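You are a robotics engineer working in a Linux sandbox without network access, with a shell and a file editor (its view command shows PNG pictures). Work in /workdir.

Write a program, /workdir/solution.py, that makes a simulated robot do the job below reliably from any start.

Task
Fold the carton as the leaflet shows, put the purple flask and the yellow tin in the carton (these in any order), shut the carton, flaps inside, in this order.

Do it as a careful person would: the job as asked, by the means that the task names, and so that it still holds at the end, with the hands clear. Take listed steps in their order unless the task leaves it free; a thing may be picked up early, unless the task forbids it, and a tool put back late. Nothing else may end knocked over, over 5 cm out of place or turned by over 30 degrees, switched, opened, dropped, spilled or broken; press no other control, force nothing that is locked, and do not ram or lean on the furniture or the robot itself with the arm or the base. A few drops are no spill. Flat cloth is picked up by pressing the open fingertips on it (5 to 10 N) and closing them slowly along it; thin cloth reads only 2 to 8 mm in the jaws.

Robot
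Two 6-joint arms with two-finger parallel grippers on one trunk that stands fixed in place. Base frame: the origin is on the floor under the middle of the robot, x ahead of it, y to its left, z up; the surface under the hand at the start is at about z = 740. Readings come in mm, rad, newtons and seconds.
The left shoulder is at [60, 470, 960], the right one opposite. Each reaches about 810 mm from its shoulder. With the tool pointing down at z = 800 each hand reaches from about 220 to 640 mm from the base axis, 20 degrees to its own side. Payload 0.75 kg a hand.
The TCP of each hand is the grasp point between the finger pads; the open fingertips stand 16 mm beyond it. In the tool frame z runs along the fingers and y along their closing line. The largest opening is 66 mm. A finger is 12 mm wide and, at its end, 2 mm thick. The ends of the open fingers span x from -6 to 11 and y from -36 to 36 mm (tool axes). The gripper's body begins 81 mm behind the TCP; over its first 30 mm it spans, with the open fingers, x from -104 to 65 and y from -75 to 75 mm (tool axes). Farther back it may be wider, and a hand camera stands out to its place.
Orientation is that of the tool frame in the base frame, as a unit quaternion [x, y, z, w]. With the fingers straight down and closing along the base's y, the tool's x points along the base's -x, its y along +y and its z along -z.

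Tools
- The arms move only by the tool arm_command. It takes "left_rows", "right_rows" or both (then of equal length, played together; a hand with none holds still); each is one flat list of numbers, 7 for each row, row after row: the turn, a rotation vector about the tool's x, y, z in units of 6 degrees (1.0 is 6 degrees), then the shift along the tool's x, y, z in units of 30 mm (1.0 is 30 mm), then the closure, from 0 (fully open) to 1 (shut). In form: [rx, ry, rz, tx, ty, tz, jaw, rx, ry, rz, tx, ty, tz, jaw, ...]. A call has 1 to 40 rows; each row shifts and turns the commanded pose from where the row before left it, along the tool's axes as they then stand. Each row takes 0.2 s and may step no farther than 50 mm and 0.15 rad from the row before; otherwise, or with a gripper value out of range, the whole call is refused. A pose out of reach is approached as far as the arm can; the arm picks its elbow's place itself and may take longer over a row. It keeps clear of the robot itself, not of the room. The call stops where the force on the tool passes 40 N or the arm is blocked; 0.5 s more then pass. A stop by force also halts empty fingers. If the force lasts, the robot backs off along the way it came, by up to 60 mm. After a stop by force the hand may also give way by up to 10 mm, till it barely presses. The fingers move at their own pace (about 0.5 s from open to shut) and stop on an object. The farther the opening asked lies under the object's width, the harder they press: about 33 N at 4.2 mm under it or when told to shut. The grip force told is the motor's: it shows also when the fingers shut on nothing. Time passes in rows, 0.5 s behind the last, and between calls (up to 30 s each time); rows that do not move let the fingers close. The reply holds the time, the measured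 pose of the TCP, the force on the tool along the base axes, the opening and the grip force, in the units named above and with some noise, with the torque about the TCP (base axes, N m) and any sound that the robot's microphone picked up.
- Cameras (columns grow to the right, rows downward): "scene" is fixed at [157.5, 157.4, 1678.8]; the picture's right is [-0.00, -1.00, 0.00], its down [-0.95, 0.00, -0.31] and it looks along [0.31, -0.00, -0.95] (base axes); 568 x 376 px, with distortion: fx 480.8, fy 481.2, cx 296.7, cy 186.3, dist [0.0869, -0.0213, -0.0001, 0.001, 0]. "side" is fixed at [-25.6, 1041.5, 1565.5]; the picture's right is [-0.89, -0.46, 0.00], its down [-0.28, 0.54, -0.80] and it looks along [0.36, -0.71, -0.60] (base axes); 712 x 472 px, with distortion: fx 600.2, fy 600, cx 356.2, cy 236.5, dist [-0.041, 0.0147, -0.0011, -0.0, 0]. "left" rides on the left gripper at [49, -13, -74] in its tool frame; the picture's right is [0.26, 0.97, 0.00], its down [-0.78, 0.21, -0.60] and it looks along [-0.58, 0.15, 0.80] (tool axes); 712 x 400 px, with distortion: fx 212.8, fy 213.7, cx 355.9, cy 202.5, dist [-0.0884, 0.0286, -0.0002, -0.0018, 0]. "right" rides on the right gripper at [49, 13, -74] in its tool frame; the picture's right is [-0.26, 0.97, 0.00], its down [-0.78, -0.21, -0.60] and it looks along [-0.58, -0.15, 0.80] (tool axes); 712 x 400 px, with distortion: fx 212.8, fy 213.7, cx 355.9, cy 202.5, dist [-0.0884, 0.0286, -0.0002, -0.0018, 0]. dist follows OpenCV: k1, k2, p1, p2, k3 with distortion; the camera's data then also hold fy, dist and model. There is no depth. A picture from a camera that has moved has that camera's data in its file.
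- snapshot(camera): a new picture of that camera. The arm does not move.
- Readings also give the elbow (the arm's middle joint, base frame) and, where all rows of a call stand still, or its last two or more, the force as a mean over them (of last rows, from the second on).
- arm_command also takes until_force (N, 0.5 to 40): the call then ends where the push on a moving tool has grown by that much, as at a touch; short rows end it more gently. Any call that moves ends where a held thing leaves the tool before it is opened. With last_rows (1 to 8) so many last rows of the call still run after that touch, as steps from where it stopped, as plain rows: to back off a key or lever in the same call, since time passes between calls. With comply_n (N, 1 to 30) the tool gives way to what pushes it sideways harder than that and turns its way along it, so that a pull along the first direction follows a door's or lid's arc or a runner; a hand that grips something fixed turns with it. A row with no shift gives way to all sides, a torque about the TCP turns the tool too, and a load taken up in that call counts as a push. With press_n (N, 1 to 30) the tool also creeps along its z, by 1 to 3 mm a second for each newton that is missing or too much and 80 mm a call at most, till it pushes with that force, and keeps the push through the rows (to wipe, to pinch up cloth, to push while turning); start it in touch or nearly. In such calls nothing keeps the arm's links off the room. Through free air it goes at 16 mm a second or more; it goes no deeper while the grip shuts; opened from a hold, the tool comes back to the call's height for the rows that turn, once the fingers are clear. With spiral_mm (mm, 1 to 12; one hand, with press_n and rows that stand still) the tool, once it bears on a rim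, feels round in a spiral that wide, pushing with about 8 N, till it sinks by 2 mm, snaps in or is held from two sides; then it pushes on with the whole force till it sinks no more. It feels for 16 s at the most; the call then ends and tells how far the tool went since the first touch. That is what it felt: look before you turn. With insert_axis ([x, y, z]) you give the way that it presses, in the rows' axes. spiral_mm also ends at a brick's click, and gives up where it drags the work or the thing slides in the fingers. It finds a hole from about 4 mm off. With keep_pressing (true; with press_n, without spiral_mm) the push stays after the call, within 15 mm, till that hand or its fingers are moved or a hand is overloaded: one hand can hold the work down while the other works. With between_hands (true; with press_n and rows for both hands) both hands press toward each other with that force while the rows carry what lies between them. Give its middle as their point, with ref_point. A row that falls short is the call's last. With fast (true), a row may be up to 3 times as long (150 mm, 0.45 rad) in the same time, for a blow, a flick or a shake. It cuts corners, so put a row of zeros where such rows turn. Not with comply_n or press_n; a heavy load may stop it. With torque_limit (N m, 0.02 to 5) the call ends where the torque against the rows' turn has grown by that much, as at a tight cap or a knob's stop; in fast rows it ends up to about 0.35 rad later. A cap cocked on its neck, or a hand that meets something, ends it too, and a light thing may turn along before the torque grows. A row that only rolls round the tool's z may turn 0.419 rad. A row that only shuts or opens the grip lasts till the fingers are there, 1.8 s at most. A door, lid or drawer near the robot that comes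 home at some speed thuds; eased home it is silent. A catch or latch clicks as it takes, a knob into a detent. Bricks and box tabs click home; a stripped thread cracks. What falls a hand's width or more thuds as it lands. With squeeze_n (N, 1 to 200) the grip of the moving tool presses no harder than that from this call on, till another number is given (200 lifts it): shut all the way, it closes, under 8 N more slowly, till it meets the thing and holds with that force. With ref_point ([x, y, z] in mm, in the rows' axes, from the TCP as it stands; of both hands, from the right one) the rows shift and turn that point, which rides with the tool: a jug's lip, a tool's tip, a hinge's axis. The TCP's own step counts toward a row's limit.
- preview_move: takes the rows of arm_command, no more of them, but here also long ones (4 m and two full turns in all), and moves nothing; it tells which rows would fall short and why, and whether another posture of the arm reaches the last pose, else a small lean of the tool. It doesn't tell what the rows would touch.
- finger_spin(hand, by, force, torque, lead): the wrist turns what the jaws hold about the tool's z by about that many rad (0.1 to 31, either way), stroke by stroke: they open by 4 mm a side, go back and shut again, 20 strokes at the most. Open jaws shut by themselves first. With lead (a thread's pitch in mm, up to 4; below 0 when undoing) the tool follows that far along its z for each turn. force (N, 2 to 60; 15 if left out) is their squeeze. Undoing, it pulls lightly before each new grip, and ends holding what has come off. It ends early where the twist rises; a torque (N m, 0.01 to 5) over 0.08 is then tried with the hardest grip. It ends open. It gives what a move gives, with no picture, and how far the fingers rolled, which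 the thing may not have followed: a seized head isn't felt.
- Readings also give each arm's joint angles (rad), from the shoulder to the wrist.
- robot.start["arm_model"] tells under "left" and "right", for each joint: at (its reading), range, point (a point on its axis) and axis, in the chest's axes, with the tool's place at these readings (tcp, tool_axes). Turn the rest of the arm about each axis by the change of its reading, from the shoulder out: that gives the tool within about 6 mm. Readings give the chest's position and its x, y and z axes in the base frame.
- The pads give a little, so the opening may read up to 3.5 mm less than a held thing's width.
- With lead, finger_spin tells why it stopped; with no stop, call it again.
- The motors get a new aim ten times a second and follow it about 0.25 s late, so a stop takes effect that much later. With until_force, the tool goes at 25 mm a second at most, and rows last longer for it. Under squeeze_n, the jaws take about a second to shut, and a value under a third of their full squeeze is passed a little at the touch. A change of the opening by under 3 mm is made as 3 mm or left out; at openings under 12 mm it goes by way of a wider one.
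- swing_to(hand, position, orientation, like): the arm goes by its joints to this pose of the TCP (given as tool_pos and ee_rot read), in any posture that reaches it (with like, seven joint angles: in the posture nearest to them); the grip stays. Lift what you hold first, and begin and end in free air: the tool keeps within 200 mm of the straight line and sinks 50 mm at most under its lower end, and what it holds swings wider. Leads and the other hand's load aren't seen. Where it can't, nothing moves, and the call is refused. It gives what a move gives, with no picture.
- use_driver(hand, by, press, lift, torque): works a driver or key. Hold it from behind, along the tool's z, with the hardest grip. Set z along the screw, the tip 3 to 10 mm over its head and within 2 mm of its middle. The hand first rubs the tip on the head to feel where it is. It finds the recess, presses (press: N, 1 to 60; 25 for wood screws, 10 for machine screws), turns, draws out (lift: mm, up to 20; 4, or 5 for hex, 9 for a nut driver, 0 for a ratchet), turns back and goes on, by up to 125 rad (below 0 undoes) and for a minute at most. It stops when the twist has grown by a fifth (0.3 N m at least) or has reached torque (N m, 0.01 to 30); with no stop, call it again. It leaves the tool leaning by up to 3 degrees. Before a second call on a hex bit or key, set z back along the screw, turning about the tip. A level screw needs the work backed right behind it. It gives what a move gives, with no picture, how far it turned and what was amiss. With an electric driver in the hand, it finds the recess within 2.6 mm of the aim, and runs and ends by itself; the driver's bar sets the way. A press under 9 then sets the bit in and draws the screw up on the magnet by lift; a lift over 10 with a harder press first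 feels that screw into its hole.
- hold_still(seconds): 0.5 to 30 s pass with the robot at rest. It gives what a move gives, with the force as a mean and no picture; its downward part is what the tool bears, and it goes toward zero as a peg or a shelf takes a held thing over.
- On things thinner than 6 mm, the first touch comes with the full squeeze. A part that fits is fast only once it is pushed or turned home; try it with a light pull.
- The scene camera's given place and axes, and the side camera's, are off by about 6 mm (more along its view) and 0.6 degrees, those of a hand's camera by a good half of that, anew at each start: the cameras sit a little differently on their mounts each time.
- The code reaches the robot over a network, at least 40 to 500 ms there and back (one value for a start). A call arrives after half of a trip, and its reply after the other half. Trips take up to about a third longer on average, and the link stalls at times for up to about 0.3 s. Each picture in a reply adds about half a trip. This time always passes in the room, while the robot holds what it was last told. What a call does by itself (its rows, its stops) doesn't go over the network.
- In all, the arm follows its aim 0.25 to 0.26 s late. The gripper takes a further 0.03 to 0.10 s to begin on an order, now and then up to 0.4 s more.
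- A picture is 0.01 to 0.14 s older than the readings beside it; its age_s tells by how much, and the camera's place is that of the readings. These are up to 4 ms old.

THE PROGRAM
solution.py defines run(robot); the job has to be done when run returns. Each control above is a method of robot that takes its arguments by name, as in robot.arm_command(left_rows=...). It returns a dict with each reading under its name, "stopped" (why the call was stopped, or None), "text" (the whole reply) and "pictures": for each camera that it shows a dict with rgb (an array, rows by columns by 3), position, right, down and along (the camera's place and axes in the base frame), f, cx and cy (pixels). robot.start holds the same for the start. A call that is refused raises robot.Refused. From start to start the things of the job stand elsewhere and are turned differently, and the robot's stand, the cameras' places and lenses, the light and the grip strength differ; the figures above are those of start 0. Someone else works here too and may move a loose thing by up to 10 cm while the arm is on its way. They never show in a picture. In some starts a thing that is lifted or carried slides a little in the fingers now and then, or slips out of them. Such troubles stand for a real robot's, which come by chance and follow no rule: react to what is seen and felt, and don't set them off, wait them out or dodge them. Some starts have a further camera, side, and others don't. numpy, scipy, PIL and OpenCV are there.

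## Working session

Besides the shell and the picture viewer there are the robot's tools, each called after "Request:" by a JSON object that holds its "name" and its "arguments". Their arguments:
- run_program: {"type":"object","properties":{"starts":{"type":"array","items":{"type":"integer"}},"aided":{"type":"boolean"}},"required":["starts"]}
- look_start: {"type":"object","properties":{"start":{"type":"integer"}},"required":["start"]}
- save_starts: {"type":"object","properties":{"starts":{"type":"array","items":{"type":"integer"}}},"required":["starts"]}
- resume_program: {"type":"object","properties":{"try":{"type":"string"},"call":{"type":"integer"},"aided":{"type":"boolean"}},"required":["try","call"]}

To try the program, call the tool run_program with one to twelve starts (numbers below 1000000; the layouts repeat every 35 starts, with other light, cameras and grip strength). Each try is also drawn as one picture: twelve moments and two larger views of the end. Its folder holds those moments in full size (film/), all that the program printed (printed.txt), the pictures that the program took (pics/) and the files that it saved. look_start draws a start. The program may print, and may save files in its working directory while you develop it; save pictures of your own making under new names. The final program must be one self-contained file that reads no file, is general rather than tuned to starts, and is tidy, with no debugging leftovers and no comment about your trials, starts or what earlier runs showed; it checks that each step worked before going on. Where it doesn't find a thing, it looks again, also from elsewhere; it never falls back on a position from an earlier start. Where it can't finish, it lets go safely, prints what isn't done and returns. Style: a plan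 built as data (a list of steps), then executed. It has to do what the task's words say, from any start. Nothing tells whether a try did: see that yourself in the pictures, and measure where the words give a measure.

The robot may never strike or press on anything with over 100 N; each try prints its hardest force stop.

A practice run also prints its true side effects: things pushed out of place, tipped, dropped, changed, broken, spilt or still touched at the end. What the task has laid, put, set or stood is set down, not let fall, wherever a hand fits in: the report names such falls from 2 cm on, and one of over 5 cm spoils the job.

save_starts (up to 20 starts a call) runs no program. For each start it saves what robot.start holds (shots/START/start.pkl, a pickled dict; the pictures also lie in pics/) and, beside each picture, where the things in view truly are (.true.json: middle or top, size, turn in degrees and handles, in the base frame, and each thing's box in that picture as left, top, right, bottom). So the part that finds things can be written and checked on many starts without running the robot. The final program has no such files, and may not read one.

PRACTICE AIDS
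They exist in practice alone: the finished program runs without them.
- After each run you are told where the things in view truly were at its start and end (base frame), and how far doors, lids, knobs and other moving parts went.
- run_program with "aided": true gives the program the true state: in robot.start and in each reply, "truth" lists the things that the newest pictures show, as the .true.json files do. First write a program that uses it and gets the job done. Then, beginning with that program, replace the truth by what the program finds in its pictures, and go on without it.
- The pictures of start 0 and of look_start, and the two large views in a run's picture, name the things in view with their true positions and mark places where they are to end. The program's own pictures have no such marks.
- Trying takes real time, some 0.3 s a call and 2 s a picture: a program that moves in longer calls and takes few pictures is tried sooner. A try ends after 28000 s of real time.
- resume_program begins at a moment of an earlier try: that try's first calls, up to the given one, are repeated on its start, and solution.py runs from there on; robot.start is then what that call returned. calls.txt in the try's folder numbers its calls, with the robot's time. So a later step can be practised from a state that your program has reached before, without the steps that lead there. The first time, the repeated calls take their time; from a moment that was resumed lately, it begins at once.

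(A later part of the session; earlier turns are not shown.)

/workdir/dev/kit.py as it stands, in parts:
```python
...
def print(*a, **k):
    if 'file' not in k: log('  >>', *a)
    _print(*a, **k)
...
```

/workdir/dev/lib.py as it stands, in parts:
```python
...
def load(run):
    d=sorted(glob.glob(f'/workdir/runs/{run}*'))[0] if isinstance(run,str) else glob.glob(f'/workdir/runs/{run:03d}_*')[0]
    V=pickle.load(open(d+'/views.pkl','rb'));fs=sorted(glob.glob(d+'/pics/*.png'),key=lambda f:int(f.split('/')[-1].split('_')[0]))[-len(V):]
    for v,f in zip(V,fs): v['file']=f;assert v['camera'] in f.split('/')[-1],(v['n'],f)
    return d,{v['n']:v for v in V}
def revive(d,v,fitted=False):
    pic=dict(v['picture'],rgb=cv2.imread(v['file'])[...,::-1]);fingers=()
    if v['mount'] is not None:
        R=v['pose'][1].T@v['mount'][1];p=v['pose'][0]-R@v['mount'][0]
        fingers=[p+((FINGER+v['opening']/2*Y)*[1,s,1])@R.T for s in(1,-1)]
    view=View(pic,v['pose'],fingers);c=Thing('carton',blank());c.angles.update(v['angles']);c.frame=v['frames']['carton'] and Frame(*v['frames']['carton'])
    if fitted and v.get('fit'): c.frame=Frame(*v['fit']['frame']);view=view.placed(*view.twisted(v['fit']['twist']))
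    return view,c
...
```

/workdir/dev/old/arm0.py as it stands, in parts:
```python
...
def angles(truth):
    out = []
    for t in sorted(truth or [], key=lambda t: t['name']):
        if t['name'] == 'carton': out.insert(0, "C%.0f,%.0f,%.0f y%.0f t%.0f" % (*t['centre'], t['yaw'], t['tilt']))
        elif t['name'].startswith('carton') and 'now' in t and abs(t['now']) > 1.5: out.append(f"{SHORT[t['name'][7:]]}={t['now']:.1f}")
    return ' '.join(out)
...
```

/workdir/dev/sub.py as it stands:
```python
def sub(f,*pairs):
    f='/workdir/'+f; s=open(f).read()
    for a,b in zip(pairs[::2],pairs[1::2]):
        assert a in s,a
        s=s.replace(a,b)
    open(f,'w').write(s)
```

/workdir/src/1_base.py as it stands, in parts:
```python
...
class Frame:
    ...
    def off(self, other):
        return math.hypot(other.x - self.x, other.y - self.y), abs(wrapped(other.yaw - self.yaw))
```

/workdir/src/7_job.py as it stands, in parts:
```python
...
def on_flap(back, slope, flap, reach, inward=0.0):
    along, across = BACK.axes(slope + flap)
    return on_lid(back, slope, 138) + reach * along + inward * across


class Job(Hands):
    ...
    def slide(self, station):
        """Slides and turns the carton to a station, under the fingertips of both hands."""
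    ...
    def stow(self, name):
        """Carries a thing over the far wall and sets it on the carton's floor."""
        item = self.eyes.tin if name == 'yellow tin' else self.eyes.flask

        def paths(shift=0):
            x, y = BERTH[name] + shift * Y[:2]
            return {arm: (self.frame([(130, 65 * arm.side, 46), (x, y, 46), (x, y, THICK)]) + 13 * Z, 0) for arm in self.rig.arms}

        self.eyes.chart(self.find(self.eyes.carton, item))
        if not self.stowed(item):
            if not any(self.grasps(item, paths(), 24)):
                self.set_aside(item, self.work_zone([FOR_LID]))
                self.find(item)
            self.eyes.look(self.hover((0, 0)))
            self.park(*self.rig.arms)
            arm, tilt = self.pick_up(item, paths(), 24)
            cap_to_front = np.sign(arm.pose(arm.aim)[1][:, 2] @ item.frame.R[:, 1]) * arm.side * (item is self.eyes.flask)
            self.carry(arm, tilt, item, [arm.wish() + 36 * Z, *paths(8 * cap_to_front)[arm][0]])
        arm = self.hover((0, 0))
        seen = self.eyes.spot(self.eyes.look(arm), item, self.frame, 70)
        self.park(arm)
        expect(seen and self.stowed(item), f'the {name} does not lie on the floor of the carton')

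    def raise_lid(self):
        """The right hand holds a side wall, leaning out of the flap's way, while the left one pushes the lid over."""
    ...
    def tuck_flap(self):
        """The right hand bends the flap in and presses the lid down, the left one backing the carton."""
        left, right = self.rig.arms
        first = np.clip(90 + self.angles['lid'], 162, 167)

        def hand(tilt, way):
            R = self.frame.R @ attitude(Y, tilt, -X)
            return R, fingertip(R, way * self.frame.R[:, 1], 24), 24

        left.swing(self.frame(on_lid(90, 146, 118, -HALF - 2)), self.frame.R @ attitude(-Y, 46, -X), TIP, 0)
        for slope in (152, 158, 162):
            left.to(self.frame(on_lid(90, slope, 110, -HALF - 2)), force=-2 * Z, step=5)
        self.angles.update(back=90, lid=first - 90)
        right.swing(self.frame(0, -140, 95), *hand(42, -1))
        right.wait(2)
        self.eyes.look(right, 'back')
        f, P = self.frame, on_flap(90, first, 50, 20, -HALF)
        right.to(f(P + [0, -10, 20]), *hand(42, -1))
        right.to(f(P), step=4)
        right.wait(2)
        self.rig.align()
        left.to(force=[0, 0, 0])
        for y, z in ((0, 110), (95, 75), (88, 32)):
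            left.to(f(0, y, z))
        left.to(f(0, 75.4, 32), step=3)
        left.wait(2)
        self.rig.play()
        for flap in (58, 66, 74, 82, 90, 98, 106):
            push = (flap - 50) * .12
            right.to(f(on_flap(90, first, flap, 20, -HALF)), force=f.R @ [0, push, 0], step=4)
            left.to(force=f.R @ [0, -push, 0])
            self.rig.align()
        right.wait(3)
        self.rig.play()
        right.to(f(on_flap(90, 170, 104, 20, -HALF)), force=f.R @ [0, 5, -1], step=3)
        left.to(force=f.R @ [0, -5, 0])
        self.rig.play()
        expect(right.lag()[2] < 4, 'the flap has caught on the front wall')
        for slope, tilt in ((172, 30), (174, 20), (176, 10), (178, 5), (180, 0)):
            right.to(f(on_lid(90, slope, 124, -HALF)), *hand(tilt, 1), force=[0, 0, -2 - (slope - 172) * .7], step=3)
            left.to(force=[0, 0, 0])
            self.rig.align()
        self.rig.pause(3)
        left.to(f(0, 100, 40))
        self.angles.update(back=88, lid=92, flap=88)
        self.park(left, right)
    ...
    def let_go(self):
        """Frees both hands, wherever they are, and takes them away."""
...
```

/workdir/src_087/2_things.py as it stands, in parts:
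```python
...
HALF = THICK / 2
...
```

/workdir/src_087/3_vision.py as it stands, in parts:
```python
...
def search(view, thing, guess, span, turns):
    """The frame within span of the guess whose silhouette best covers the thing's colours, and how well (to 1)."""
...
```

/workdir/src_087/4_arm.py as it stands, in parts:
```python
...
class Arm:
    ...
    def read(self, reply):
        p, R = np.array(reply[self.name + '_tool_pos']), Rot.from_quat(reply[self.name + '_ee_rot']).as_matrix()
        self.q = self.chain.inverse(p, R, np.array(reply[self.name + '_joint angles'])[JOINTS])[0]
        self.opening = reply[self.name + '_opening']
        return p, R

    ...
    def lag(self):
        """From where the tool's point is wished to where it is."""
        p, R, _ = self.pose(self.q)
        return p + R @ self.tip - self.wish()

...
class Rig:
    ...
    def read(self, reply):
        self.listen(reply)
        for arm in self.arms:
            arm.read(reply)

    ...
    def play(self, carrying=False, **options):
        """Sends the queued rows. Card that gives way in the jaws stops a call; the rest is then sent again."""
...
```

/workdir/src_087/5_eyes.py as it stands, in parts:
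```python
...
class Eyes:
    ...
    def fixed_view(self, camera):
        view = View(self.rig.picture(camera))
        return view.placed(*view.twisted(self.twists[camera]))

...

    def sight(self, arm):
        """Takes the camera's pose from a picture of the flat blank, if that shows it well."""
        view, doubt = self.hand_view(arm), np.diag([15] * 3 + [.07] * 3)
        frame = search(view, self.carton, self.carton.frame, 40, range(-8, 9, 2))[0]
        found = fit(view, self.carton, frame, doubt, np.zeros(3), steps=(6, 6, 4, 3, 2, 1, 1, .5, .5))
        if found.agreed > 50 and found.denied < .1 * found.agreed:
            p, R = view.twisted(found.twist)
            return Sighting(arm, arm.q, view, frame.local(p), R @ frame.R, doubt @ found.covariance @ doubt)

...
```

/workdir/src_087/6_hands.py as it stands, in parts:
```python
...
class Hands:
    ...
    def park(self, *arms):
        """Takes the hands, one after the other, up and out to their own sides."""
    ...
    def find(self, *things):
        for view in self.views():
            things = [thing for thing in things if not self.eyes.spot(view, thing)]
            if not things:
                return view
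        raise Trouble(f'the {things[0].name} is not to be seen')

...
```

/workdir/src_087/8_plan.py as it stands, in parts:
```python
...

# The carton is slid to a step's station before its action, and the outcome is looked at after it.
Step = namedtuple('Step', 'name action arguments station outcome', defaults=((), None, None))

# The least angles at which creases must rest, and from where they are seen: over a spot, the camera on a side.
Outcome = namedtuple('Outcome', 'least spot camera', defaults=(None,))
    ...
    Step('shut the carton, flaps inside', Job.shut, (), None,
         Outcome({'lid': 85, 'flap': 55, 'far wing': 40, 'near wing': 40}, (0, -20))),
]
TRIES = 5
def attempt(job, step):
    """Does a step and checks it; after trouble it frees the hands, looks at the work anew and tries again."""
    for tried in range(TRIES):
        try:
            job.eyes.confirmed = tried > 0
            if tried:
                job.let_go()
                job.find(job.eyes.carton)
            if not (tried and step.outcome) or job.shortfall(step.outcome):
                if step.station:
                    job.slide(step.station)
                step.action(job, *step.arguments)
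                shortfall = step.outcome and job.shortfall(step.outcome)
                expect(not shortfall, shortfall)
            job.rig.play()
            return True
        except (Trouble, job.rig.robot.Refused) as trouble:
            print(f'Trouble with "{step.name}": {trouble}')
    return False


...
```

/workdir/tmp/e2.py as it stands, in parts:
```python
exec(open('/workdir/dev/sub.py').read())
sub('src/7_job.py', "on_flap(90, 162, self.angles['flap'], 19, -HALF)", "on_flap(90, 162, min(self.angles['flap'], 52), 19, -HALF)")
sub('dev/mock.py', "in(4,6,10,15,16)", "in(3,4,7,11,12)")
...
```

```bash
cd /workdir; cut -c1-200 runs/088_start5/log.txt | sed 's/pflask=[^ ]* //; s/ytin=[^ ]* //'
```

```text
371 0s STEP 17 shut the carton, flaps inside
372 1181s   r(86 -59 60) e(1 1 0) F(-2 -2 2) o24.0/24  carton=343,-22,741,-3,0 ffear=90 inner=97 top=82 back=18 nbear=89 nwing=96 fbear=89 fwing=101 nside=9
373 1181s   look right (348.7 -24.7 -4.6) err(5.7 -2.7 -1.6) 64/0 tw(0.1 0.2 0.5)
374 1184s   r(80 -19 23) e(-0 1 1) F(1 0 0) o24.0/24   
375 1188s   l(-0 286 21) e(-0 1 1) F(1 -2 -0) o0.0/0 r(82 -18 23) e(2 2 0) F(-4 -6 -2) o1.9/0  carton=343,-21,746,-4,4 
377 1198s   l(-0 -23 112) e(-0 1 2) F(2 -4 -3) o0.0/0  carton=342,-23,747,-3,4 back=91 lid=55 
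378 1203s   held ytin=319,-3,763,78,4
379 1205s   r(80 -20 23) e(-0 0 1) F(0 0 -0) o1.9/0  carton=342,-24,741,-3,0 
380 1207s   r(80 -19 23) e(-1 1 1) F(0 0 0) o23.9/24   
381 1213s   l(0 -29 74) e(0 1 -2) F(-0 0 -0) o0.0/0 r(-1 -139 94) e(-1 1 -1) F(-0 -2 2) o23.9/24  lid=71 flap=50 
382 1213s   look right (347.2 -29.6 -4.3) err(5.2 -5.6 -1.3) 93/0 tw(0.3 0.5 0.3)
383 1221s   l(-0 77 31) e(-0 2 -1) F(-1 0 1) o0.0/0 r(1 -72 74) e(1 3 1) F(-2 -5 4) o24.0/24  flap=59 
384 1224s   l(-1 73 33) e(-1 -2 1) F(-1 -4 2) o0.0/0 r(0 -54 67) e(0 5 4) F(-2 0 1) o24.2/24  carton=342,-29,741,-3,0 lid=69 flap=127 
385 1226s   l(-2 73 34) e(-2 -3 2) F(0 -3 -0) o0.0/0 r(0 -58 47) e(0 3 4) F(-0 3 -3) o24.8/24  lid=78 flap=126 
385 1226s   >> Trouble with "shut the carton, flaps inside": the flap has caught on the front wall
388 1230s   l(0 74 34) e(2 1 -0) F(-1 0 1) o10.2/10 r(2 -57 50) e(1 1 2) F(-1 -0 1) o33.3/35  carton=343,-34,741,-4,0 back=88 lid=74 flap=121 
389 1236s    carton=342,-37,741,-4,0 
390 1236s   look scene (344.6 -43.8 -4.8) err(2.6 -6.8 -0.8) 450/5 tw(0.0 0.0 0.0)
390 1236s   spot scene carton (344.6 -43.8 -4.8) err(2.6 -6.8 -0.8)
391 1241s   r(-0 -19 137) e(-0 1 2) F(1 0 -2) o66.0/66  lid=44 flap=72 
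392 1241s   look right (344.6 -43.8 -4.8) err(2.6 -6.8 -0.8) None
392 1241s   measure lid 13.5 true 44
392 1241s   measure flap 48.0 true 72
392 1241s   measure far wing 135.0 true 101
392 1241s   measure near wing 0.0 true 96
393 1250s   r(86 -59 60) e(1 0 1) F(-1 -1 -0) o24.1/24  back=52 
394 1250s   look right (345.9 -40.9 -4.6) err(3.9 -3.9 -0.6) 48/0 tw(-1.1 -0.2 -0.4)
395 1254s   r(81 -19 23) e(1 1 1) F(-1 -1 1) o24.1/24   
396 1258s   l(-1 286 19) e(-1 1 -1) F(1 -0 1) o0.0/0 r(83 -19 23) e(2 1 0) F(-3 -5 -3) o1.9/0  carton=341,-36,745,-4,3 
398 1267s   l(-0 -25 111) e(-0 -1 2) F(-1 2 0) o0.0/0  back=78 lid=67 flap=67 
399 1272s   held carton=341,-38,745,-4,3 ytin=318,-14,761,77,3
400 1274s   r(80 -19 22) e(-0 1 0) F(0 0 -0) o1.8/0  carton=341,-38,741,-3,0 
401 1276s   r(80 -20 22) e(-0 0 0) F(-0 -1 1) o23.9/24   
402 1282s   l(-0 -29 75) e(-0 0 -2) F(-1 1 -1) o0.0/0 r(-0 -139 94) e(-0 1 -1) F(-3 -6 6) o23.9/24  back=87 lid=76 flap=56 
403 1282s   look right (344.7 -44.1 -4.2) err(3.7 -7.1 -1.2) 94/0 tw(-0.1 0.1 -0.3)
404 1290s   l(2 79 31) e(2 4 -1) F(0 -4 -2) o0.0/0 r(2 -74 73) e(2 1 1) F(-2 -3 3) o23.6/24  carton=342,-41,741,-4,0 back=84 lid=70 flap=84 
405 1292s   l(-5 68 35) e(-5 -8 3) F(-0 2 2) o0.0/0 r(-3 -52 66) e(-3 8 4) F(-1 -3 3) o23.9/24  carton=338,-68,743,-1,1 back=60 lid=44 
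406 1295s   l(-4 69 35) e(-4 -7 3) F(0 1 0) o0.0/0 r(-2 -59 44) e(-2 3 1) F(-1 -2 1) o23.9/24  carton=338,-69,741,-1,0 back=57 
407 1298s   l(-0 77 31) e(-0 2 -1) F(0 -1 -0) o0.0/0 r(-2 -54 33) e(-2 -4 -8) F(-2 -2 2) o23.9/24  back=52 
408 1302s   held 
411 1316s   held 
412 1320s   r(0 -18 135) e(0 2 -0) F(-1 -3 2) o65.8/66  flap=72 
413 1320s   look right (344.7 -44.1 -4.2) err(6.7 24.9 -3.2) None
413 1320s   measure lid 16.5 true 44
413 1320s   measure flap 60.0 true 72
413 1320s   measure far wing 135.0 true 101
413 1320s   measure near wing 0.0 true 96
413 1320s   >> Trouble with "shut the carton, flaps inside": the lid rests at 16 degrees, the near wing rests at 0 degrees
416 1325s   r(1 -18 136) e(0 0 1) F(-0 0 -1) o65.8/66   
418 1329s   look scene (343.0 -49.7 -1.4) err(5.0 19.3 -0.4) 396/12 tw(0.0 0.0 0.0)
418 1329s   spot scene carton (343.0 -49.7 -1.4) err(5.0 19.3 -0.4)
419 1333s   r(2 -18 137) e(2 2 2) F(-1 -1 -1) o65.8/66   
420 1333s   look right (340.9 -49.7 -1.7) err(2.9 19.3 -0.7) 25/5 tw(0.6 0.0 0.5)
420 1333s   measure lid 13.5 true 44
420 1333s   measure flap 61.5 true 72
420 1333s   measure far wing 135.0 true 101
420 1333s   measure near wing 0.0 true 96
421 1343s   r(86 -59 60) e(1 1 0) F(-1 -1 1) o23.5/24   
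422 1343s   look right (340.9 -49.7 -1.7) err(2.9 19.3 -0.7) None
423 1346s   r(81 -20 23) e(1 0 1) F(0 0 -1) o23.5/24   
424 1350s   l(-1 285 20) e(-1 0 -1) F(-0 0 0) o0.0/0 r(82 -19 23) e(2 1 1) F(-2 -3 -6) o1.8/0  carton=335,-69,747,-1,4 
426 1360s   l(0 -24 115) e(0 0 5) F(1 -2 -3) o0.0/0  carton=335,-70,745,0,3 back=76 lid=63 fbear=97 fwing=98 
427 1365s   held carton=335,-72,745,0,3 fbear=90
428 1367s   r(82 -21 23) e(1 -1 1) F(2 3 -2) o1.9/0  carton=336,-72,741,0,0 fwing=101 
429 1369s   r(81 -20 24) e(1 -0 2) F(0 1 -2) o23.9/24   
430 1375s   l(-1 -29 76) e(-1 0 -1) F(1 -2 -3) o0.0/0 r(0 -140 95) e(0 0 -0) F(-1 -1 3) o23.9/24  back=84 lid=73 flap=57 
431 1375s   look right (340.9 -49.7 -1.7) err(4.9 22.3 -1.7) None
432 1382s   l(-1 75 32) e(-1 0 -0) F(0 -0 -1) o0.0/0 r(2 -74 75) e(2 1 2) F(-2 -2 -0) o23.9/24  carton=338,-58,741,-1,0 lid=78 flap=66 
433 1385s   l(-1 72 33) e(-1 -4 1) F(-1 -1 2) o0.0/0 r(1 -54 67) e(1 5 5) F(-1 2 -1) o24.2/24  carton=338,-55,742,-1,0 lid=74 flap=128 
434 1387s   l(-2 72 34) e(-2 -3 2) F(1 -2 0) o0.0/0 r(0 -60 46) e(0 2 3) F(0 4 -3) o24.8/24  back=85 lid=83 flap=125 
435 1391s    ! arm_command stopped in row 12 (right hand): the held thing left the tool; the commanded pose is now the measured one
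438 1394s   l(-1 78 30) e(-1 2 -2) F(1 -2 -0) o0.0/0 r(-1 -51 39) e(-1 -1 -2) F(-1 -1 -4) o23.9/24  carton=336,-55,741,-2,0 inner=90 top=90 back=88 lid=93 flap=85 
439 1398s   held 
441 1411s   held 
442 1415s   r(0 -18 136) e(0 2 1) F(-1 -2 1) o65.8/66   
443 1415s   look right (338.7 -57.5 -2.0) err(2.7 -2.5 0.0) 107/0 tw(0.1 1.1 -0.0)
443 1415s   measure lid 96.0 true 94
443 1415s   measure flap 91.5 true 85
443 1415s   measure far wing 51.0 true 100
443 1415s   measure near wing 64.5 true 95
444 1420s   >> ok to 18
445 1420s   >> END carton=336,-55,741,-2,0 ffear=90 inner=90 top=90 back=87 lid=94 nbear=89 nwing=95 fbear=90 fwing=100 nside=89 flap=85 fside=89 front=89 
```

```bash
cd /workdir; sed -n 1,30p dev/looks.py | cut -c1-220; ls runs/088_start5/pics | head -8
```

```text
"""looks.py RUN... : replays the tracker on recorded looks"""
exec(open('/workdir/dev/lib.py').read())
import os
NM=lambda v:{k:t['now'] for k,t in v['truth'].items() if k in blank()}
def setup(run):
    d,V=load(run);st=pickle.load(open(d+'/start.pkl','rb'));return d,V,{h:Arm(h,st) for h in HANDS}
def replay(d,v,arms,shift=None,ears=False):
    view,c=revive(d,v);e=Eyes(None);e.carton=c;a=arms[v['camera']];a.mount,a.offset=v['mount'],v['offset']
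    if ears:
        for n in c.angles:
            if n.endswith(' ear') and not c.angles[n] and c.angles[n.split()[0]+' side']>50: c.angles[n]=-6
    if shift is not None: c.frame=c.frame.moved(*shift)
    return e.follow(view,eye_jacobian(a,v['q'])*SLACK,v['unsure']),view,c
if __name__=='__main__':
  for run in sys.argv[1:]:
    d,V,arms=setup(run);out=[]
    for n,v in V.items():
        if 'unsure' in v and v['camera'] in HANDS:
            r,view,c=replay(d,v,arms,ears=True);t=v['truth']['carton']
            out.append(f"{n}{v['camera'][0]}:"+('%d/%d'%(r.agreed,r.denied)+('(%.0f,%.0f,%.1f)'%(r.frame.x-t['centre'][0],r.frame.y-t['centre'][1],r.frame.yaw-t['yaw']))*bool(os.environ.get('E')) if r else 'NONE'))
    print(run,*out)
427_right.json
427_right.png
436_right.json
436_right.png
444_scene.json
444_scene.png
446_right.json
446_right.png
```

```bash
cd /workdir; cat dev/lib.py | cut -c1-260; ls runs/088_start5/pics; cat > tmp/lidstate.py <<'E'
exec(open('/workdir/dev/lib.py').read())
STATES=[dict(back=19,lid=0,flap=52),dict(back=52,lid=44,flap=60),dict(back=87,lid=76,flap=60),dict(back=88,lid=92,flap=88)]
for run in ['087_start5','087_start13','087_start4','088_start5']:
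    d,V=load(run)
    for n,v in V.items():
        if v['step']>=17 and v['camera']=='scene':
            try: view,c=revive(d,v)
            except Exception as e: print(run,n,'fail',e); continue
            t=v['truth'];o=[]
            for s in STATES:
                c.angles.update(s);f,sc=search(view,c,c.frame,40,range(-9,10,3));o.append('%.2f(%.0f,%.0f)'%(sc,f.x-t['carton']['centre'][0],f.y-t['carton']['centre'][1]))
            print(run,n,[round(t[k]['now']) for k in('back','lid','flap')],*o)
E
python3 tmp/lidstate.py
```

```text
import sys,pickle,glob,json,time
for f in sorted(glob.glob('/workdir/src/[1-9]_*.py')): exec(compile(open(f).read(),f,'exec'))
sys.path.insert(0,'/workdir/dev')
from sheet import sheet
np.set_printoptions(suppress=True,precision=2,linewidth=200)
def shot(st):
    d=pickle.load(open(f'/workdir/shots/{st}/start.pkl','rb'));T={}
    for f in glob.glob(f'/workdir/shots/{st}/pics/*.true.json'):
        t=json.load(open(f)); t=t if isinstance(t,list) else t['things']
        for x in t: T[x['name']]=x
    return d,T
def tf(t): return Frame(*t['centre'][:2],t['yaw'])
def overlay(view,thing,frame,angles=None,twist=None,im=None,col=(0,0,255)):
    if im is None: im=np.clip(view.rgb[...,::-1],0,255).astype(np.uint8).copy()
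    for u in view.project(frame(thing.shape(angles)[1]),twist):
        if abs(u).max()<2000: cv2.circle(im,tuple(np.round(u*8).astype(int).tolist()),5,col,-1,cv2.LINE_AA,3)
    return im
def classes(v):
    im=np.zeros((*v.size,3),np.uint8)
    for m,c in((v.pale,(200,200,200)),(v.table,(0,130,0)),(v.card,(0,110,220)),(v.yellow,(0,255,255)),(v.purple,(255,0,200))): im[m]=c
    return im
def load(run):
    d=sorted(glob.glob(f'/workdir/runs/{run}*'))[0] if isinstance(run,str) else glob.glob(f'/workdir/runs/{run:03d}_*')[0]
    V=pickle.load(open(d+'/views.pkl','rb'));fs=sorted(glob.glob(d+'/pics/*.png'),key=lambda f:int(f.split('/')[-1].split('_')[0]))[-len(V):]
    for v,f in zip(V,fs): v['file']=f;assert v['camera'] in f.split('/')[-1],(v['n'],f)
    return d,{v['n']:v for v in V}
def revive(d,v,fitted=False):
    pic=dict(v['picture'],rgb=cv2.imread(v['file'])[...,::-1]);fingers=()
    if v['mount'] is not None:
        R=v['pose'][1].T@v['mount'][1];p=v['pose'][0]-R@v['mount'][0]
        fingers=[p+((FINGER+v['opening']/2*Y)*[1,s,1])@R.T for s in(1,-1)]
    view=View(pic,v['pose'],fingers);c=Thing('carton',blank());c.angles.update(v['angles']);c.frame=v['frames']['carton'] and Frame(*v['frames']['carton'])
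    if fitted and v.get('fit'): c.frame=Frame(*v['fit']['frame']);view=view.placed(*view.twisted(v['fit']['twist']))
    return view,c
def label(im,t): cv2.putText(im,t,(5,20),0,.6,(0,0,255),2);return im
427_right.json
427_right.png
436_right.json
436_right.png
444_scene.json
444_scene.png
446_right.json
446_right.png
448_right.json
448_right.png
457_right.json
457_right.png
468_right.json
468_right.png
473_scene.json
473_scene.png
475_right.json
475_right.png
477_right.json
477_right.png
486_right.json
486_right.png
499_right.json
499_right.png
501_scene.json
501_scene.png
087_start5 379 [18, -1, 52] 0.94(3,-8) 0.72(3,-8) 0.72(4,-5) 0.72(4,-8)
087_start5 390 [18, -1, 52] 0.94(3,-8) 0.72(4,-8) 0.72(5,-5) 0.72(5,-8)
087_start5 401 [18, -1, 52] 0.94(4,-8) 0.72(2,-8) 0.72(4,-6) 0.72(4,-8)
087_start5 412 [18, -1, 52] 0.94(3,-8) 0.72(3,-8) 0.72(5,-5) 0.72(5,-8)
087_start5 420 [18, -1, 52] 0.94(4,-8) 0.72(2,-8) 0.72(3,-5) 0.72(3,-8)
087_start13 360 [85, 82, 63] 0.36(3,2) 0.86(2,2) 0.62(1,3) 0.65(1,2)
087_start13 385 [87, 93, 86] 0.36(0,0) 0.77(1,-3) 0.89(-0,5) 0.93(2,4)
087_start4 341 [87, 95, 84] 0.35(1,-8) 0.78(3,-22) 0.92(3,-4) 0.90(3,-5)
087_start4 345 [87, 95, 84] 0.32(3,-11) 0.76(4,-21) 0.91(2,-5) 0.89(3,-5)
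088_start5 390 [88, 74, 121] 0.40(4,-15) 0.88(4,-7) 0.66(3,-6) 0.67(3,-9)
088_start5 418 [52, 44, 72] 0.36(5,-15) 0.86(5,-7) 0.61(3,-8) 0.60(4,-10)
088_start5 445 [87, 94, 85] 0.32(4,-11) 0.80(3,-24) 0.87(4,-4) 0.84(4,-6)
```

```bash
cd /workdir; grep -h "measure flap" runs/08[4-7]_start*/log.txt | awk '{print $5"/"$7}' | tr '\n' ' '; echo; grep -h "measure far wing\|measure near wing" runs/087_start*/log.txt | awk '{print $6"/"$8}' | tr '\n' ' '; echo;  grep -h "measure lid" runs/08[4-7]_start*/log.txt | awk '{print $5"/"$7}' | tr '\n' ' '
```

```text
49.5/53 52.5/56 54.0/54 52.5/54 51.0/52 52.5/55 54.0/56 12.0/12 1.5/12 54.0/56 52.5/53 51.0/54 49.5/52 54.0/58 85.5/85 45.0/48 90.0/88 51.0/53 93.0/86 51.0/54 49.5/54 93.0/86 49.5/52 91.5/88 55.5/58 129.0/84 55.5/57 96.0/86 51.0/54 94.5/84 49.5/52 36.0/52? 31.5/52? 30.0/52? 30.0/52? 55.5/56 93.0/85 52.5/54 88.5/86 52.5/53 96.0/86 
102.0/102 94.5/96 61.5/101 67.5/96 100.5/101 4.5/1 94.5/95 61.5/101 66.0/95 1.5/0 99.0/99 96.0/97 69.0/98 63.0/96 100.5/101 100.5/101 135.0/101 0.0/100 49.5/97 66.0/100 100.5/101 94.5/97 60.0/101 64.5/96 99.0/99 90.0/92 63.0/99 61.5/92 100.5/101 97.5/97 64.5/101 64.5/96 100.5/101 94.5/98 66.0/100 67.5/96 100.5/101 94.5/96 103.5/101 94.5/96? 105.0/101 93.0/96? 105.0/101 94.5/96? 105.0/101 94.5/96? 100.5/101 97.5/97 64.5/101 67.5/96 102.0/101 97.5/98 54.0/101 67.5/97 102.0/101 93.0/94 63.0/101 61.5/94 
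91.5/93 91.5/93 90.0/93 91.5/91 90.0/93 90.0/93 81.0/83 78.0/83 78.0/83 120.0/83 90.0/93 88.5/93 88.5/94 93.0/95 91.5/91 88.5/93 15.0/48 96.0/93 90.0/91 91.5/95 90.0/94 90.0/95 0.0/-1 0.0/-1 0.0/-1 0.0/-1 90.0/92 91.5/93 90.0/93 
```

```bash
cd /workdir; python3 - <<'E'
exec(open('/workdir/dev/sub.py').read())
sub('src/5_eyes.py',
'''    def sight(self, arm):''','''    def tell_apart(self, states):
        """Gives the carton that set of angles with which it best fits the picture from above."""
        view = self.fixed_view('scene')

        def match(state):
            self.carton.angles.update(state)
            return search(view, self.carton, self.carton.frame, 100, range(-12, 13, 3))[1]

        self.carton.angles.update(max(states, key=match))

    def sight(self, arm):''')
sub('src/7_job.py',
"        first = np.clip(90 + self.angles['lid'], 162, 167)\n",
"        first, rest = np.clip(90 + self.angles['lid'], 162, 167), np.clip(self.angles['flap'] - 5, 50, 70)\n",
"on_flap(90, first, 50, 20, -HALF)","on_flap(90, first, rest, 20, -HALF)",
'''        for flap in (58, 66, 74, 82, 90, 98, 106):
            push = (flap - 50) * .12
''','''        for flap in np.linspace(rest, 106, 8)[1:]:
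            push = (flap - rest) * .12
''',
"right.lag()[2] < 4,","right.lag()[2] < 9,")
sub('src/8_plan.py',
'''# The carton is slid to a step's station before its action, and the outcome is looked at after it.
Step = namedtuple('Step', 'name action arguments station outcome', defaults=((), None, None))
''','''# The carton is slid to a step's station before its action, and the outcome is looked at after it.
# States are the sets of angles to which the carton may spring if the action is broken off.
Step = namedtuple('Step', 'name action arguments station outcome states', defaults=((), None, None, ()))
''',
'''         Outcome({'lid': 85, 'flap': 55, 'far wing': 40, 'near wing': 40}, (0, -20))),
''','''         Outcome({'lid': 85, 'flap': 55, 'far wing': 40, 'near wing': 40}, (0, -20)),
         ({'back': 19, 'lid': 0}, {'back': 52, 'lid': 44}, {'back': 88, 'lid': 86})),
''',
'''                job.let_go()
                job.find''','''                job.let_go()
                if step.states:
                    job.eyes.tell_apart(step.states)
                job.find''')
E
cat > tmp/force.py <<'E'
_expect, FORCED = expect, []
def expect(condition, complaint):
    if complaint == 'the flap has caught on the front wall' and not FORCED: FORCED.append(1); condition = False
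    _expect(condition, complaint)
E
dev/b.sh 99 False "('087',17)" tmp/force.py
```

```text
(no output)
```

Request:
{"name": "resume_program", "arguments": {"try": "087_start5", "call": 371, "aided": true}}

```text
start 5: the program ran to its end; ended at 1327 s after 47 calls; force stops 0; side effects: none; picture: runs/089_start5/film.png
truly, at the start (base frame, mm): carton middle [318.0, -2.0, 741.0], turned -12.0 degrees; purple flask middle [543.0, 77.0, 753.0], turned -21.0 degrees; carton inside top [318.0, -1.0, 743.0], turned -12.0 degrees; yellow tin middle [474.0, -191.0, 753.0], turned 83.0 degrees; purple t-shirt middle [434.0, 659.0, 758.0], its own corners (two of the hem, then the upper outer ends) [[217.0, 773.0, 742.0], [267.0, 477.0, 742.0], [532.0, 414.0, 743.0], [549.0, 803.0, 748.0]], the middle of its top edge [601.0, 667.0, 747.0], 34% lying open; battery cell middle [400.0, -322.0, 752.0], turned -90.0 degrees; battery cell middle [510.0, -322.0, 752.0], turned -90.0 degrees; parts board middle [455.0, -350.0, 743.0], turned -90.0 degrees; orange roller middle [426.0, -390.0, 755.0], turned 0.0 degrees; orange roller middle [372.0, -390.0, 755.0], turned 180.0 degrees; large gear middle [275.0, -315.0, 752.0], turned 90.0 degrees; orange roller middle [484.0, -390.0, 755.0], turned 180.0 degrees; carton right front ear middle [396.0, -115.0, 741.0], turned to 0.0 degrees (shut 90.0, open 0.0); carton inner wall middle [289.0, -137.0, 741.0], turned to 0.0 degrees (shut 90.0, open 0.0); orange roller middle [540.0, -390.0, 755.0], turned 180.0 degrees; carton wall top middle [294.0, -115.0, 741.0], turned to 0.0 degrees (shut 90.0, open 0.0)
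truly, at the end (base frame, mm): carton middle [338.0, -57.0, 741.0], turned -4.0 degrees; purple flask middle [371.0, -58.0, 756.0], turned 2.0 degrees; carton inside top [338.0, -55.0, 743.0], turned -4.0 degrees; yellow tin middle [316.0, -29.0, 756.0], turned 76.0 degrees; brass pinion middle [275.0, -460.0, 750.0], turned 90.0 degrees; orange roller middle [372.0, -390.0, 755.0], turned 180.0 degrees; blue gear middle [275.0, -395.0, 750.0], turned 90.0 degrees; orange roller middle [426.0, -390.0, 755.0], turned 0.0 degrees; turntable base middle [439.0, -545.0, 764.0], turned -90.0 degrees; battery cell middle [400.0, -322.0, 752.0], turned -90.0 degrees; orange roller middle [484.0, -390.0, 755.0], turned 180.0 degrees; large gear middle [275.0, -315.0, 752.0], turned 90.0 degrees; speed knob middle [275.0, -625.0, 750.0], turned 90.0 degrees; parts board middle [455.0, -350.0, 743.0], turned -90.0 degrees; purple t-shirt middle [434.0, 659.0, 758.0], its own corners (two of the hem, then the upper outer ends) [[217.0, 773.0, 742.0], [267.0, 477.0, 742.0], [532.0, 414.0, 743.0], [549.0, 803.0, 748.0]], the middle of its top edge [601.0, 667.0, 747.0], 34% lying open; orange roller middle [540.0, -390.0, 755.0], turned 180.0 degrees
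truly, parts that move: carton right front ear turns from 90 (shut) to 0 (open) degrees: 0 at the start, 0 to 90.1 on the way, 89.5 at the end; carton inner wall turns from 90 (shut) to 0 (open) degrees: 0 at the start, 0 to 97.2 on the way, 89.6 at the end; carton wall top turns from 90 (shut) to 0 (open) degrees: 0 at the start, 0 to 90 on the way, 90 at the end; carton lid flap turns from 90 (shut) to 0 (open) degrees: 51.7 at the start, 48.9 to 128.3 on the way, 85.2 at the end; carton right side turns from 90 (shut) to 0 (open) degrees: 88.2 at the start, 87.9 to 89.1 on the way, 89 at the end; carton front wall turns from 90 (shut) to 0 (open) degrees: 89.3 at the start, 89.2 to 90.7 on the way, 89.2 at the end; carton right back ear turns from 90 (shut) to 0 (open) degrees: 89.2 at the start, 88.9 to 90.1 on the way, 89.2 at the end; carton left side turns from 90 (shut) to 0 (open) degrees: 89.5 at the start, 89.3 to 89.5 on the way, 89.3 at the end
Trouble with "shut the carton, flaps inside": the flap has caught on the front wall
ok to 18
END carton=338,-57,741,-4,0 pflask=371,-58,756,2,0 ytin=316,-29,756,76,0 ffear=90 inner=90 top=90 back=87 lid=93 nbear=89 nwing=96 fbear=89 fwing=101 nside=89 flap=85 fside=89 front=89 nfear=90
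```

```bash
cd /workdir; cut -c1-170 runs/089_start5/log.txt | sed 's/pflask=[^ ]* //; s/ytin=[^ ]* //' | sed -n '14,45p'
```

```text
385 1226s   l(-0 72 34) e(-0 -3 2) F(-1 -2 -0) o0.0/0 r(0 -59 47) e(0 3 3) F(-1 2 -2) o24.8/24  lid=77 flap=125 
385 1226s   >> Trouble with "shut the carton, flaps inside": the flap has caught on the front wall
388 1230s   l(2 73 35) e(2 1 1) F(-1 -1 -1) o10.2/10 r(2 -58 49) e(1 1 2) F(-1 -0 0) o33.1/35  carton=343,-36,741,-3,0 back=8
389 1236s    carton=341,-48,741,-3,0 
391 1236s   look scene (345.0 -56.1 -3.7) err(4.0 -8.1 -0.7) 537/1 tw(0.0 0.0 0.0)
391 1236s   spot scene carton (345.0 -56.1 -3.7) err(4.0 -8.1 -0.7)
392 1241s   r(-0 -17 137) e(-0 3 2) F(-0 -2 -1) o66.0/66  lid=44 flap=72 
393 1241s   look right (346.9 -51.6 -3.7) err(5.9 -3.6 -0.7) 106/0 tw(0.3 0.0 2.1)
393 1241s   measure lid 0.0 true 44
393 1241s   measure flap 109.5 true 72
393 1241s   measure far wing 69.0 true 101
393 1241s   measure near wing 96.0 true 96
394 1250s   r(85 -60 60) e(0 -0 0) F(-0 -0 0) o23.7/24  back=51 
395 1250s   look right (346.4 -50.6 -4.2) err(5.4 -2.6 -1.2) 49/0 tw(-0.2 0.1 0.2)
396 1253s   r(80 -20 23) e(-0 0 1) F(0 0 0) o23.7/24   
397 1257s   l(-1 286 20) e(-1 1 0) F(1 -1 1) o0.0/0 r(82 -19 23) e(1 1 1) F(-3 -4 -4) o1.8/0  carton=340,-47,746,-3,3 
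399 1267s   l(-2 -24 112) e(-2 -0 3) F(1 -0 -1) o0.0/0  back=80 lid=67 
400 1272s   held flap=68
401 1274s   r(80 -20 23) e(-1 0 1) F(1 1 -1) o1.9/0  carton=340,-48,742,-3,0 
402 1276s   r(80 -20 23) e(-1 0 1) F(0 0 -0) o23.9/24   
403 1282s   l(-1 -29 75) e(-1 1 -2) F(0 -0 -1) o0.0/0 r(-0 -140 94) e(-0 0 -1) F(-1 -1 2) o23.9/24  back=87 lid=75 flap=59 
404 1282s   look right (344.4 -54.5 -3.9) err(4.4 -6.5 -0.9) 94/0 tw(0.3 0.3 0.1)
405 1290s   l(0 78 32) e(0 2 -0) F(0 -2 -1) o0.0/0 r(1 -69 68) e(1 1 1) F(-2 -3 2) o24.0/24  carton=340,-51,741,-3,0 lid=73 f
406 1292s   l(0 75 32) e(0 -1 0) F(-1 -2 2) o0.0/0 r(0 -57 64) e(0 3 2) F(-2 -1 1) o24.1/24  carton=339,-54,741,-3,0 flap=121
407 1294s   l(-0 73 34) e(-0 -2 2) F(-1 -1 2) o0.0/0 r(1 -61 44) e(1 1 1) F(-1 4 -1) o24.7/24  back=89 lid=80 
408 1297s    ! arm_command stopped in row 9 (right hand): the held thing left the tool; the commanded pose is now the measured one
411 1301s   l(-1 78 30) e(-1 3 -2) F(2 -4 -0) o0.0/0 r(-1 -51 41) e(-1 -1 0) F(0 0 -7) o24.0/24  carton=338,-57,741,-4,0 inne
412 1305s   held 
414 1318s   held 
415 1322s   r(0 -20 136) e(0 0 1) F(-1 -2 1) o65.8/66   
416 1322s   look right (343.7 -59.7 -4.2) err(5.7 -2.7 -0.2) 141/0 tw(0.0 1.0 1.3)
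416 1322s   measure lid 90.0 true 93
```

```bash
cd /workdir; python3 - <<'E'
exec(open('/workdir/dev/sub.py').read())
sub('src/5_eyes.py',
'''        """Gives the carton that set of angles with which it best fits the picture from above."""''',
'''        """Gives the carton that set of angles with which it best fits the picture from above, and returns it."""''',
'''        self.carton.angles.update(max(states, key=match))
''','''        best = max(states, key=match)
        self.carton.angles.update(best)
        return best
''')
sub('src/7_job.py',
'''        self.park(*self.rig.arms)
        self.rig.play()
''','''        self.park(*self.rig.arms)
        self.rig.play()

    def regain(self, step):
        """After trouble: frees the hands, finds the carton anew and tells whether the step is done all the same."""
        self.let_go()
        undone = step.states and self.eyes.tell_apart(step.states) is not step.states[-1]
        self.find(self.eyes.carton)
        return step.outcome and not undone and not self.shortfall(step.outcome)
''')
s=open('src/8_plan.py').read()
a=s.index("            if tried:\n");b=s.index("            job.rig.play()\n")
s=s[:a]+'''            if not (tried and job.regain(step)):
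                if step.station:
                    job.slide(step.station)
                step.action(job, *step.arguments)
                shortfall = step.outcome and job.shortfall(step.outcome)
                expect(not shortfall, shortfall)
'''+s[b:]
s=s.replace("({'back': 19, 'lid': 0}, {'back': 52, 'lid': 44}, {'back': 88, 'lid': 86})","({'back': 19, 'lid': 0, 'flap': 52}, {'back': 52, 'lid': 44, 'flap': 70}, {'back': 88, 'lid': 86})")
s=s.replace("# States are the sets of angles to which the carton may spring if the action is broken off.","# States are the sets of angles to which the carton may spring if the action is broken off; the last is the wanted one.")
s=s.replace('"""Does a step and checks it; after trouble it frees the hands, looks at the work anew and tries again."""','"""Does a step and checks it; after trouble it tries again."""')
open('src/8_plan.py','w').write(s)
E
tail -32 src/8_plan.py; grep -n "inner=12\|inner=11[5-9]" runs/0[7-8]*/log.txt | cut -c1-200 | head -20
```

```text
         Outcome({'lid': 85, 'flap': 55, 'far wing': 40, 'near wing': 40}, (0, -20)),
         ({'back': 19, 'lid': 0, 'flap': 52}, {'back': 52, 'lid': 44, 'flap': 70}, {'back': 88, 'lid': 86})),
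]
TRIES = 5


def attempt(job, step):
    """Does a step and checks it; after trouble it tries again."""
    for tried in range(TRIES):
        try:
            job.eyes.confirmed = tried > 0
            if not (tried and job.regain(step)):
                if step.station:
                    job.slide(step.station)
                step.action(job, *step.arguments)
                shortfall = step.outcome and job.shortfall(step.outcome)
                expect(not shortfall, shortfall)
            job.rig.play()
            return True
        except (Trouble, job.rig.robot.Refused) as trouble:
            print(f'Trouble with "{step.name}": {trouble}')
    return False


def run(robot):
    job = Job(robot)
    for done, step in enumerate(PLAN):
        if not attempt(job, step):
            attempt(job, Step('let go', Job.let_go))
            print('Not done:', '; '.join(step.name for step in PLAN[done:]))
            return
    print('The carton is folded, filled and shut.')
runs/084_start13/log.txt:154:187 606s   r(-3 -73 19) e(-3 2 -3) F(-2 -2 -1) o30.4/29  inner=121 top=21 front=87 nfear=89 fside=88 nside=88 
runs/084_start13/log.txt:155:188 607s   r(-3 -72 12) e(-3 4 -2) F(-0 -1 -2) o30.4/29  inner=123 top=20 
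runs/084_start13/log.txt:157:190 611s   r(-3 -71 5) e(-3 6 -1) F(-2 -5 5) o28.1/20  inner=117 top=6 PEAK32
runs/084_start13/log.txt:158:191 613s   r(-7 -52 2) e(-7 14 -4) F(1 -8 3) o28.1/17  carton=354,-44,742,1,0 inner=120 top=8 front=83 fside=87 nside=87 
runs/084_start13/log.txt:170:203 636s   r(-7 -51 5) e(-7 15 -1) F(1 -8 1) o28.6/17  inner=116 front=82 PEAK32
runs/084_start13/log.txt:194:227 705s   r(-4 -74 17) e(-4 2 -5) F(-0 -0 -2) o29.4/29  inner=118 front=89 
runs/084_start13/log.txt:197:230 710s   r(-3 -74 5) e(-3 3 -1) F(0 -1 1) o27.6/20  inner=117 top=4 
runs/084_start13/log.txt:255:286 856s   r(1 -77 4) e(1 -0 -2) F(-2 -0 2) o26.5/20  inner=121 top=13 ffear=89 nfear=89 
runs/084_start13/log.txt:256:287 858s   r(-2 -54 4) e(-2 12 -2) F(-2 -9 3) o26.0/17  carton=349,-19,743,2,1 inner=123 
runs/084_start13/log.txt:259:290 864s   r(-2 -54 4) e(-2 12 -2) F(0 -5 -2) o25.7/8  inner=125 
runs/084_start13/log.txt:261:292 867s   r(-2 -54 3) e(-2 11 -3) F(-1 -6 1) o25.5/14  inner=126 PEAK31
runs/084_start14/log.txt:163:200 647s   l(3 -78 3) e(3 0 0) F(-2 -2 -18) o30.2/30 r(1 -102 25) e(1 -2 -0) F(2 9 -4) o0.0/0  carton=283,58,742,2,0 top=105 inner=12 
runs/084_start7/log.txt:148:185 613s   r(-0 -74 29) e(-0 2 2) F(2 3 -12) o29.7/29  fside=92 nside=92 top=95 inner=12 
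runs/085_start13/log.txt:10:187 606s   r(-2 -73 19) e(-2 2 -3) F(-2 -1 -1) o28.3/29  inner=123 front=88 fside=87 nside=87 
runs/085_start13/log.txt:16:195 618s   r(-5 -56 5) e(-5 10 -1) F(1 -7 -1) o18.2/17  inner=127 top=41 fside=88 nside=88 
runs/085_start13/log.txt:18:197 622s   r(-5 -59 4) e(-5 7 -2) F(1 -6 -0) o12.7/11  inner=124 top=50 
runs/085_start13/log.txt:19:198 624s   r(-5 -62 3) e(-5 4 -3) F(2 -5 -1) o9.9/8  inner=121 top=58 
runs/085_start13/log.txt:26:205 639s   r(-5 -61 4) e(-5 4 -2) F(2 -4 -2) o12.2/11  inner=120 
runs/085_start13/log.txt:27:206 641s   r(-5 -62 3) e(-5 4 -3) F(1 -5 1) o15.1/14  inner=123 top=56 
runs/085_start13/log.txt:30:209 647s   r(-5 -62 3) e(-5 4 -3) F(2 -4 -1) o11.4/11  inner=121 
```

```bash
cd /workdir; awk '/STEP 7/,/STEP 9/' runs/084_start13/log.txt | cut -c1-180 | head -48; echo; for s in 1 4 6 9; do awk '/STEP 7/,/STEP 8/' runs/087_start$s/log.txt | grep -o "top=[-0-9]*\|inner=[-0-9]*" | tr '\n' ' '; echo; done
```

```text
157 511s STEP 7 bend the inner wall
158 516s   r(-0 -162 26) e(-0 -2 1) F(-0 1 2) o66.0/66   
159 516s   look right (363.1 -45.1 0.7) err(3.1 3.9 0.7) 69/0 tw(-0.7 -0.1 -0.9)
160 520s   r(1 -158 0) e(1 -4 0) F(-1 6 -17) o63.4/63   
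161 521s   r(1 -158 0) e(1 -4 0) F(0 6 -19) o61.1/60   
162 523s   r(1 -158 0) e(1 -4 0) F(-0 6 -17) o56.7/56   
163 524s   r(1 -154 1) e(1 -0 1) F(-0 4 -17) o52.5/53   
164 525s   r(1 -154 1) e(1 -0 1) F(-1 3 -18) o52.5/50   
165 527s   r(1 -154 2) e(1 -0 2) F(-1 1 -15) o52.5/47  top=2 
166 533s   r(-2 -100 4) e(-2 1 1) F(-0 5 -15) o44.7/42  carton=358,-43,742,0,0 inner=25 top=21 PEAK32
167 536s   r(1 -153 41) e(1 6 7) F(-0 -4 -5) o65.3/66  inner=8 top=6 
168 539s   r(3 -161 27) e(3 -1 2) F(-2 1 -0) o66.0/66  carton=360,-44,742,0,0 
169 539s   look right (364.2 -40.5 0.8) err(4.2 3.5 0.8) 56/0 tw(-0.3 -0.6 -0.3)
170 545s   l(-2 -79 49) e(-2 -1 -1) F(-1 4 3) o29.9/30 r(2 -168 43) e(2 -2 3) F(2 6 -7) o0.0/0   
171 545s   look left (364.1 -40.6 0.7) err(4.1 3.4 0.7) 77/0 tw(0.0 0.5 -1.1)
172 554s   l(-3 -79 3) e(-3 -1 0) F(-0 -1 -18) o29.9/30 r(3 -103 25) e(3 -4 -1) F(1 10 -6) o0.0/0  carton=358,-41,742,1,0 inner=96 top=26 
173 560s   held inner=100
174 563s   l(-3 -78 3) e(-3 0 0) F(1 -0 -20) o29.9/30 r(2 -136 71) e(2 -2 1) F(1 5 -5) o0.0/0  inner=57 top=12 
176 576s   r(1 -113 134) e(1 -3 -1) F(-4 -1 5) o66.0/66   
177 576s   look right (364.0 -36.9 1.4) err(6.0 3.1 0.4) 75/0 tw(0.3 -0.3 0.2)
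177 576s   measure top 63.0 true 12
178 580s STEP 8 raise the front wall and roll it over the ears
179 586s   l(-3 40 47) e(-3 0 -3) F(-1 3 4) o17.9/18   
180 586s   look left (363.3 -36.9 1.8) err(5.3 3.1 0.8) 65/5 tw(-0.2 0.5 -1.0)
181 593s   l(0 39 3) e(0 -1 -0) F(-4 8 -14) o17.7/18 r(1 -167 44) e(1 -2 -1) F(1 4 -2) o66.0/66  carton=358,-39,741,1,0 
182 593s   look right (360.4 -41.2 1.1) err(2.4 -2.2 0.1) 181/3 tw(-0.7 -0.4 -1.7)
183 600s   r(2 -76 29) e(2 -0 1) F(1 9 -5) o47.3/44  front=73 ffear=86 
184 601s   r(-2 -75 30) e(-2 1 2) F(1 5 -4) o36.9/37  inner=70 top=14 front=76 
185 603s   r(-1 -77 28) e(-1 -2 -0) F(1 4 -8) o30.4/31  inner=95 top=20 front=72 
186 604s   r(-1 -76 27) e(-1 -0 -0) F(-2 -1 -3) o30.4/29  carton=358,-37,741,1,0 inner=106 front=81 ffear=88 fside=86 nside=86 
187 606s   r(-3 -73 19) e(-3 2 -3) F(-2 -2 -1) o30.4/29  inner=121 top=21 front=87 nfear=89 fside=88 nside=88 
188 607s   r(-3 -72 12) e(-3 4 -2) F(-0 -1 -2) o30.4/29  inner=123 top=20 
189 609s   r(-3 -72 6) e(-3 5 0) F(1 1 -5) o29.9/29  inner=109 top=14 front=80 fside=85 nside=85 
190 611s   r(-3 -71 5) e(-3 6 -1) F(-2 -5 5) o28.1/20  inner=117 top=6 PEAK32
191 613s   r(-7 -52 2) e(-7 14 -4) F(1 -8 3) o28.1/17  carton=354,-44,742,1,0 inner=120 top=8 front=83 fside=87 nside=87 
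192 615s   r(-7 -52 2) e(-7 13 -4) F(1 -7 3) o28.1/14   
193 617s   r(-7 -52 2) e(-7 13 -4) F(1 -7 3) o28.1/11   
194 619s   r(-7 -52 2) e(-7 13 -4) F(1 -7 3) o28.1/8   
195 621s   r(-7 -52 2) e(-7 13 -4) F(2 -6 2) o28.1/11   
196 623s   r(-7 -52 2) e(-7 13 -4) F(1 -7 3) o28.1/14   PEAK30
197 625s   r(-6 -52 4) e(-6 13 -2) F(1 -8 2) o28.3/17   
198 627s   r(-6 -52 3) e(-6 13 -3) F(2 -6 0) o28.3/14  front=85 
199 629s   r(-6 -52 3) e(-6 13 -3) F(2 -5 -1) o28.6/11  fside=85 nside=85 
200 631s   r(-6 -52 3) e(-6 13 -3) F(2 -5 -0) o28.6/8   
201 633s   r(-6 -52 3) e(-6 13 -3) F(2 -5 -0) o28.6/11   
202 634s   r(-6 -52 3) e(-6 13 -4) F(1 -6 1) o28.6/14   
203 636s   r(-7 -51 5) e(-7 15 -1) F(1 -8 1) o28.6/17  inner=116 front=82 PEAK32
204 638s   r(-6 -51 5) e(-6 14 -1) F(2 -6 -1) o28.6/14   

top=34 inner=14 top=13 inner=-1 top=110 inner=10 top=114 top=66 inner=2 
inner=15 top=34 inner=-1 top=14 inner=10 top=108 top=112 inner=2 top=64 
top=34 inner=14 top=13 inner=-1 top=114 inner=10 top=118 top=67 inner=2 
inner=15 top=30 inner=-1 top=11 inner=10 top=107 top=111 inner=2 top=63 
```

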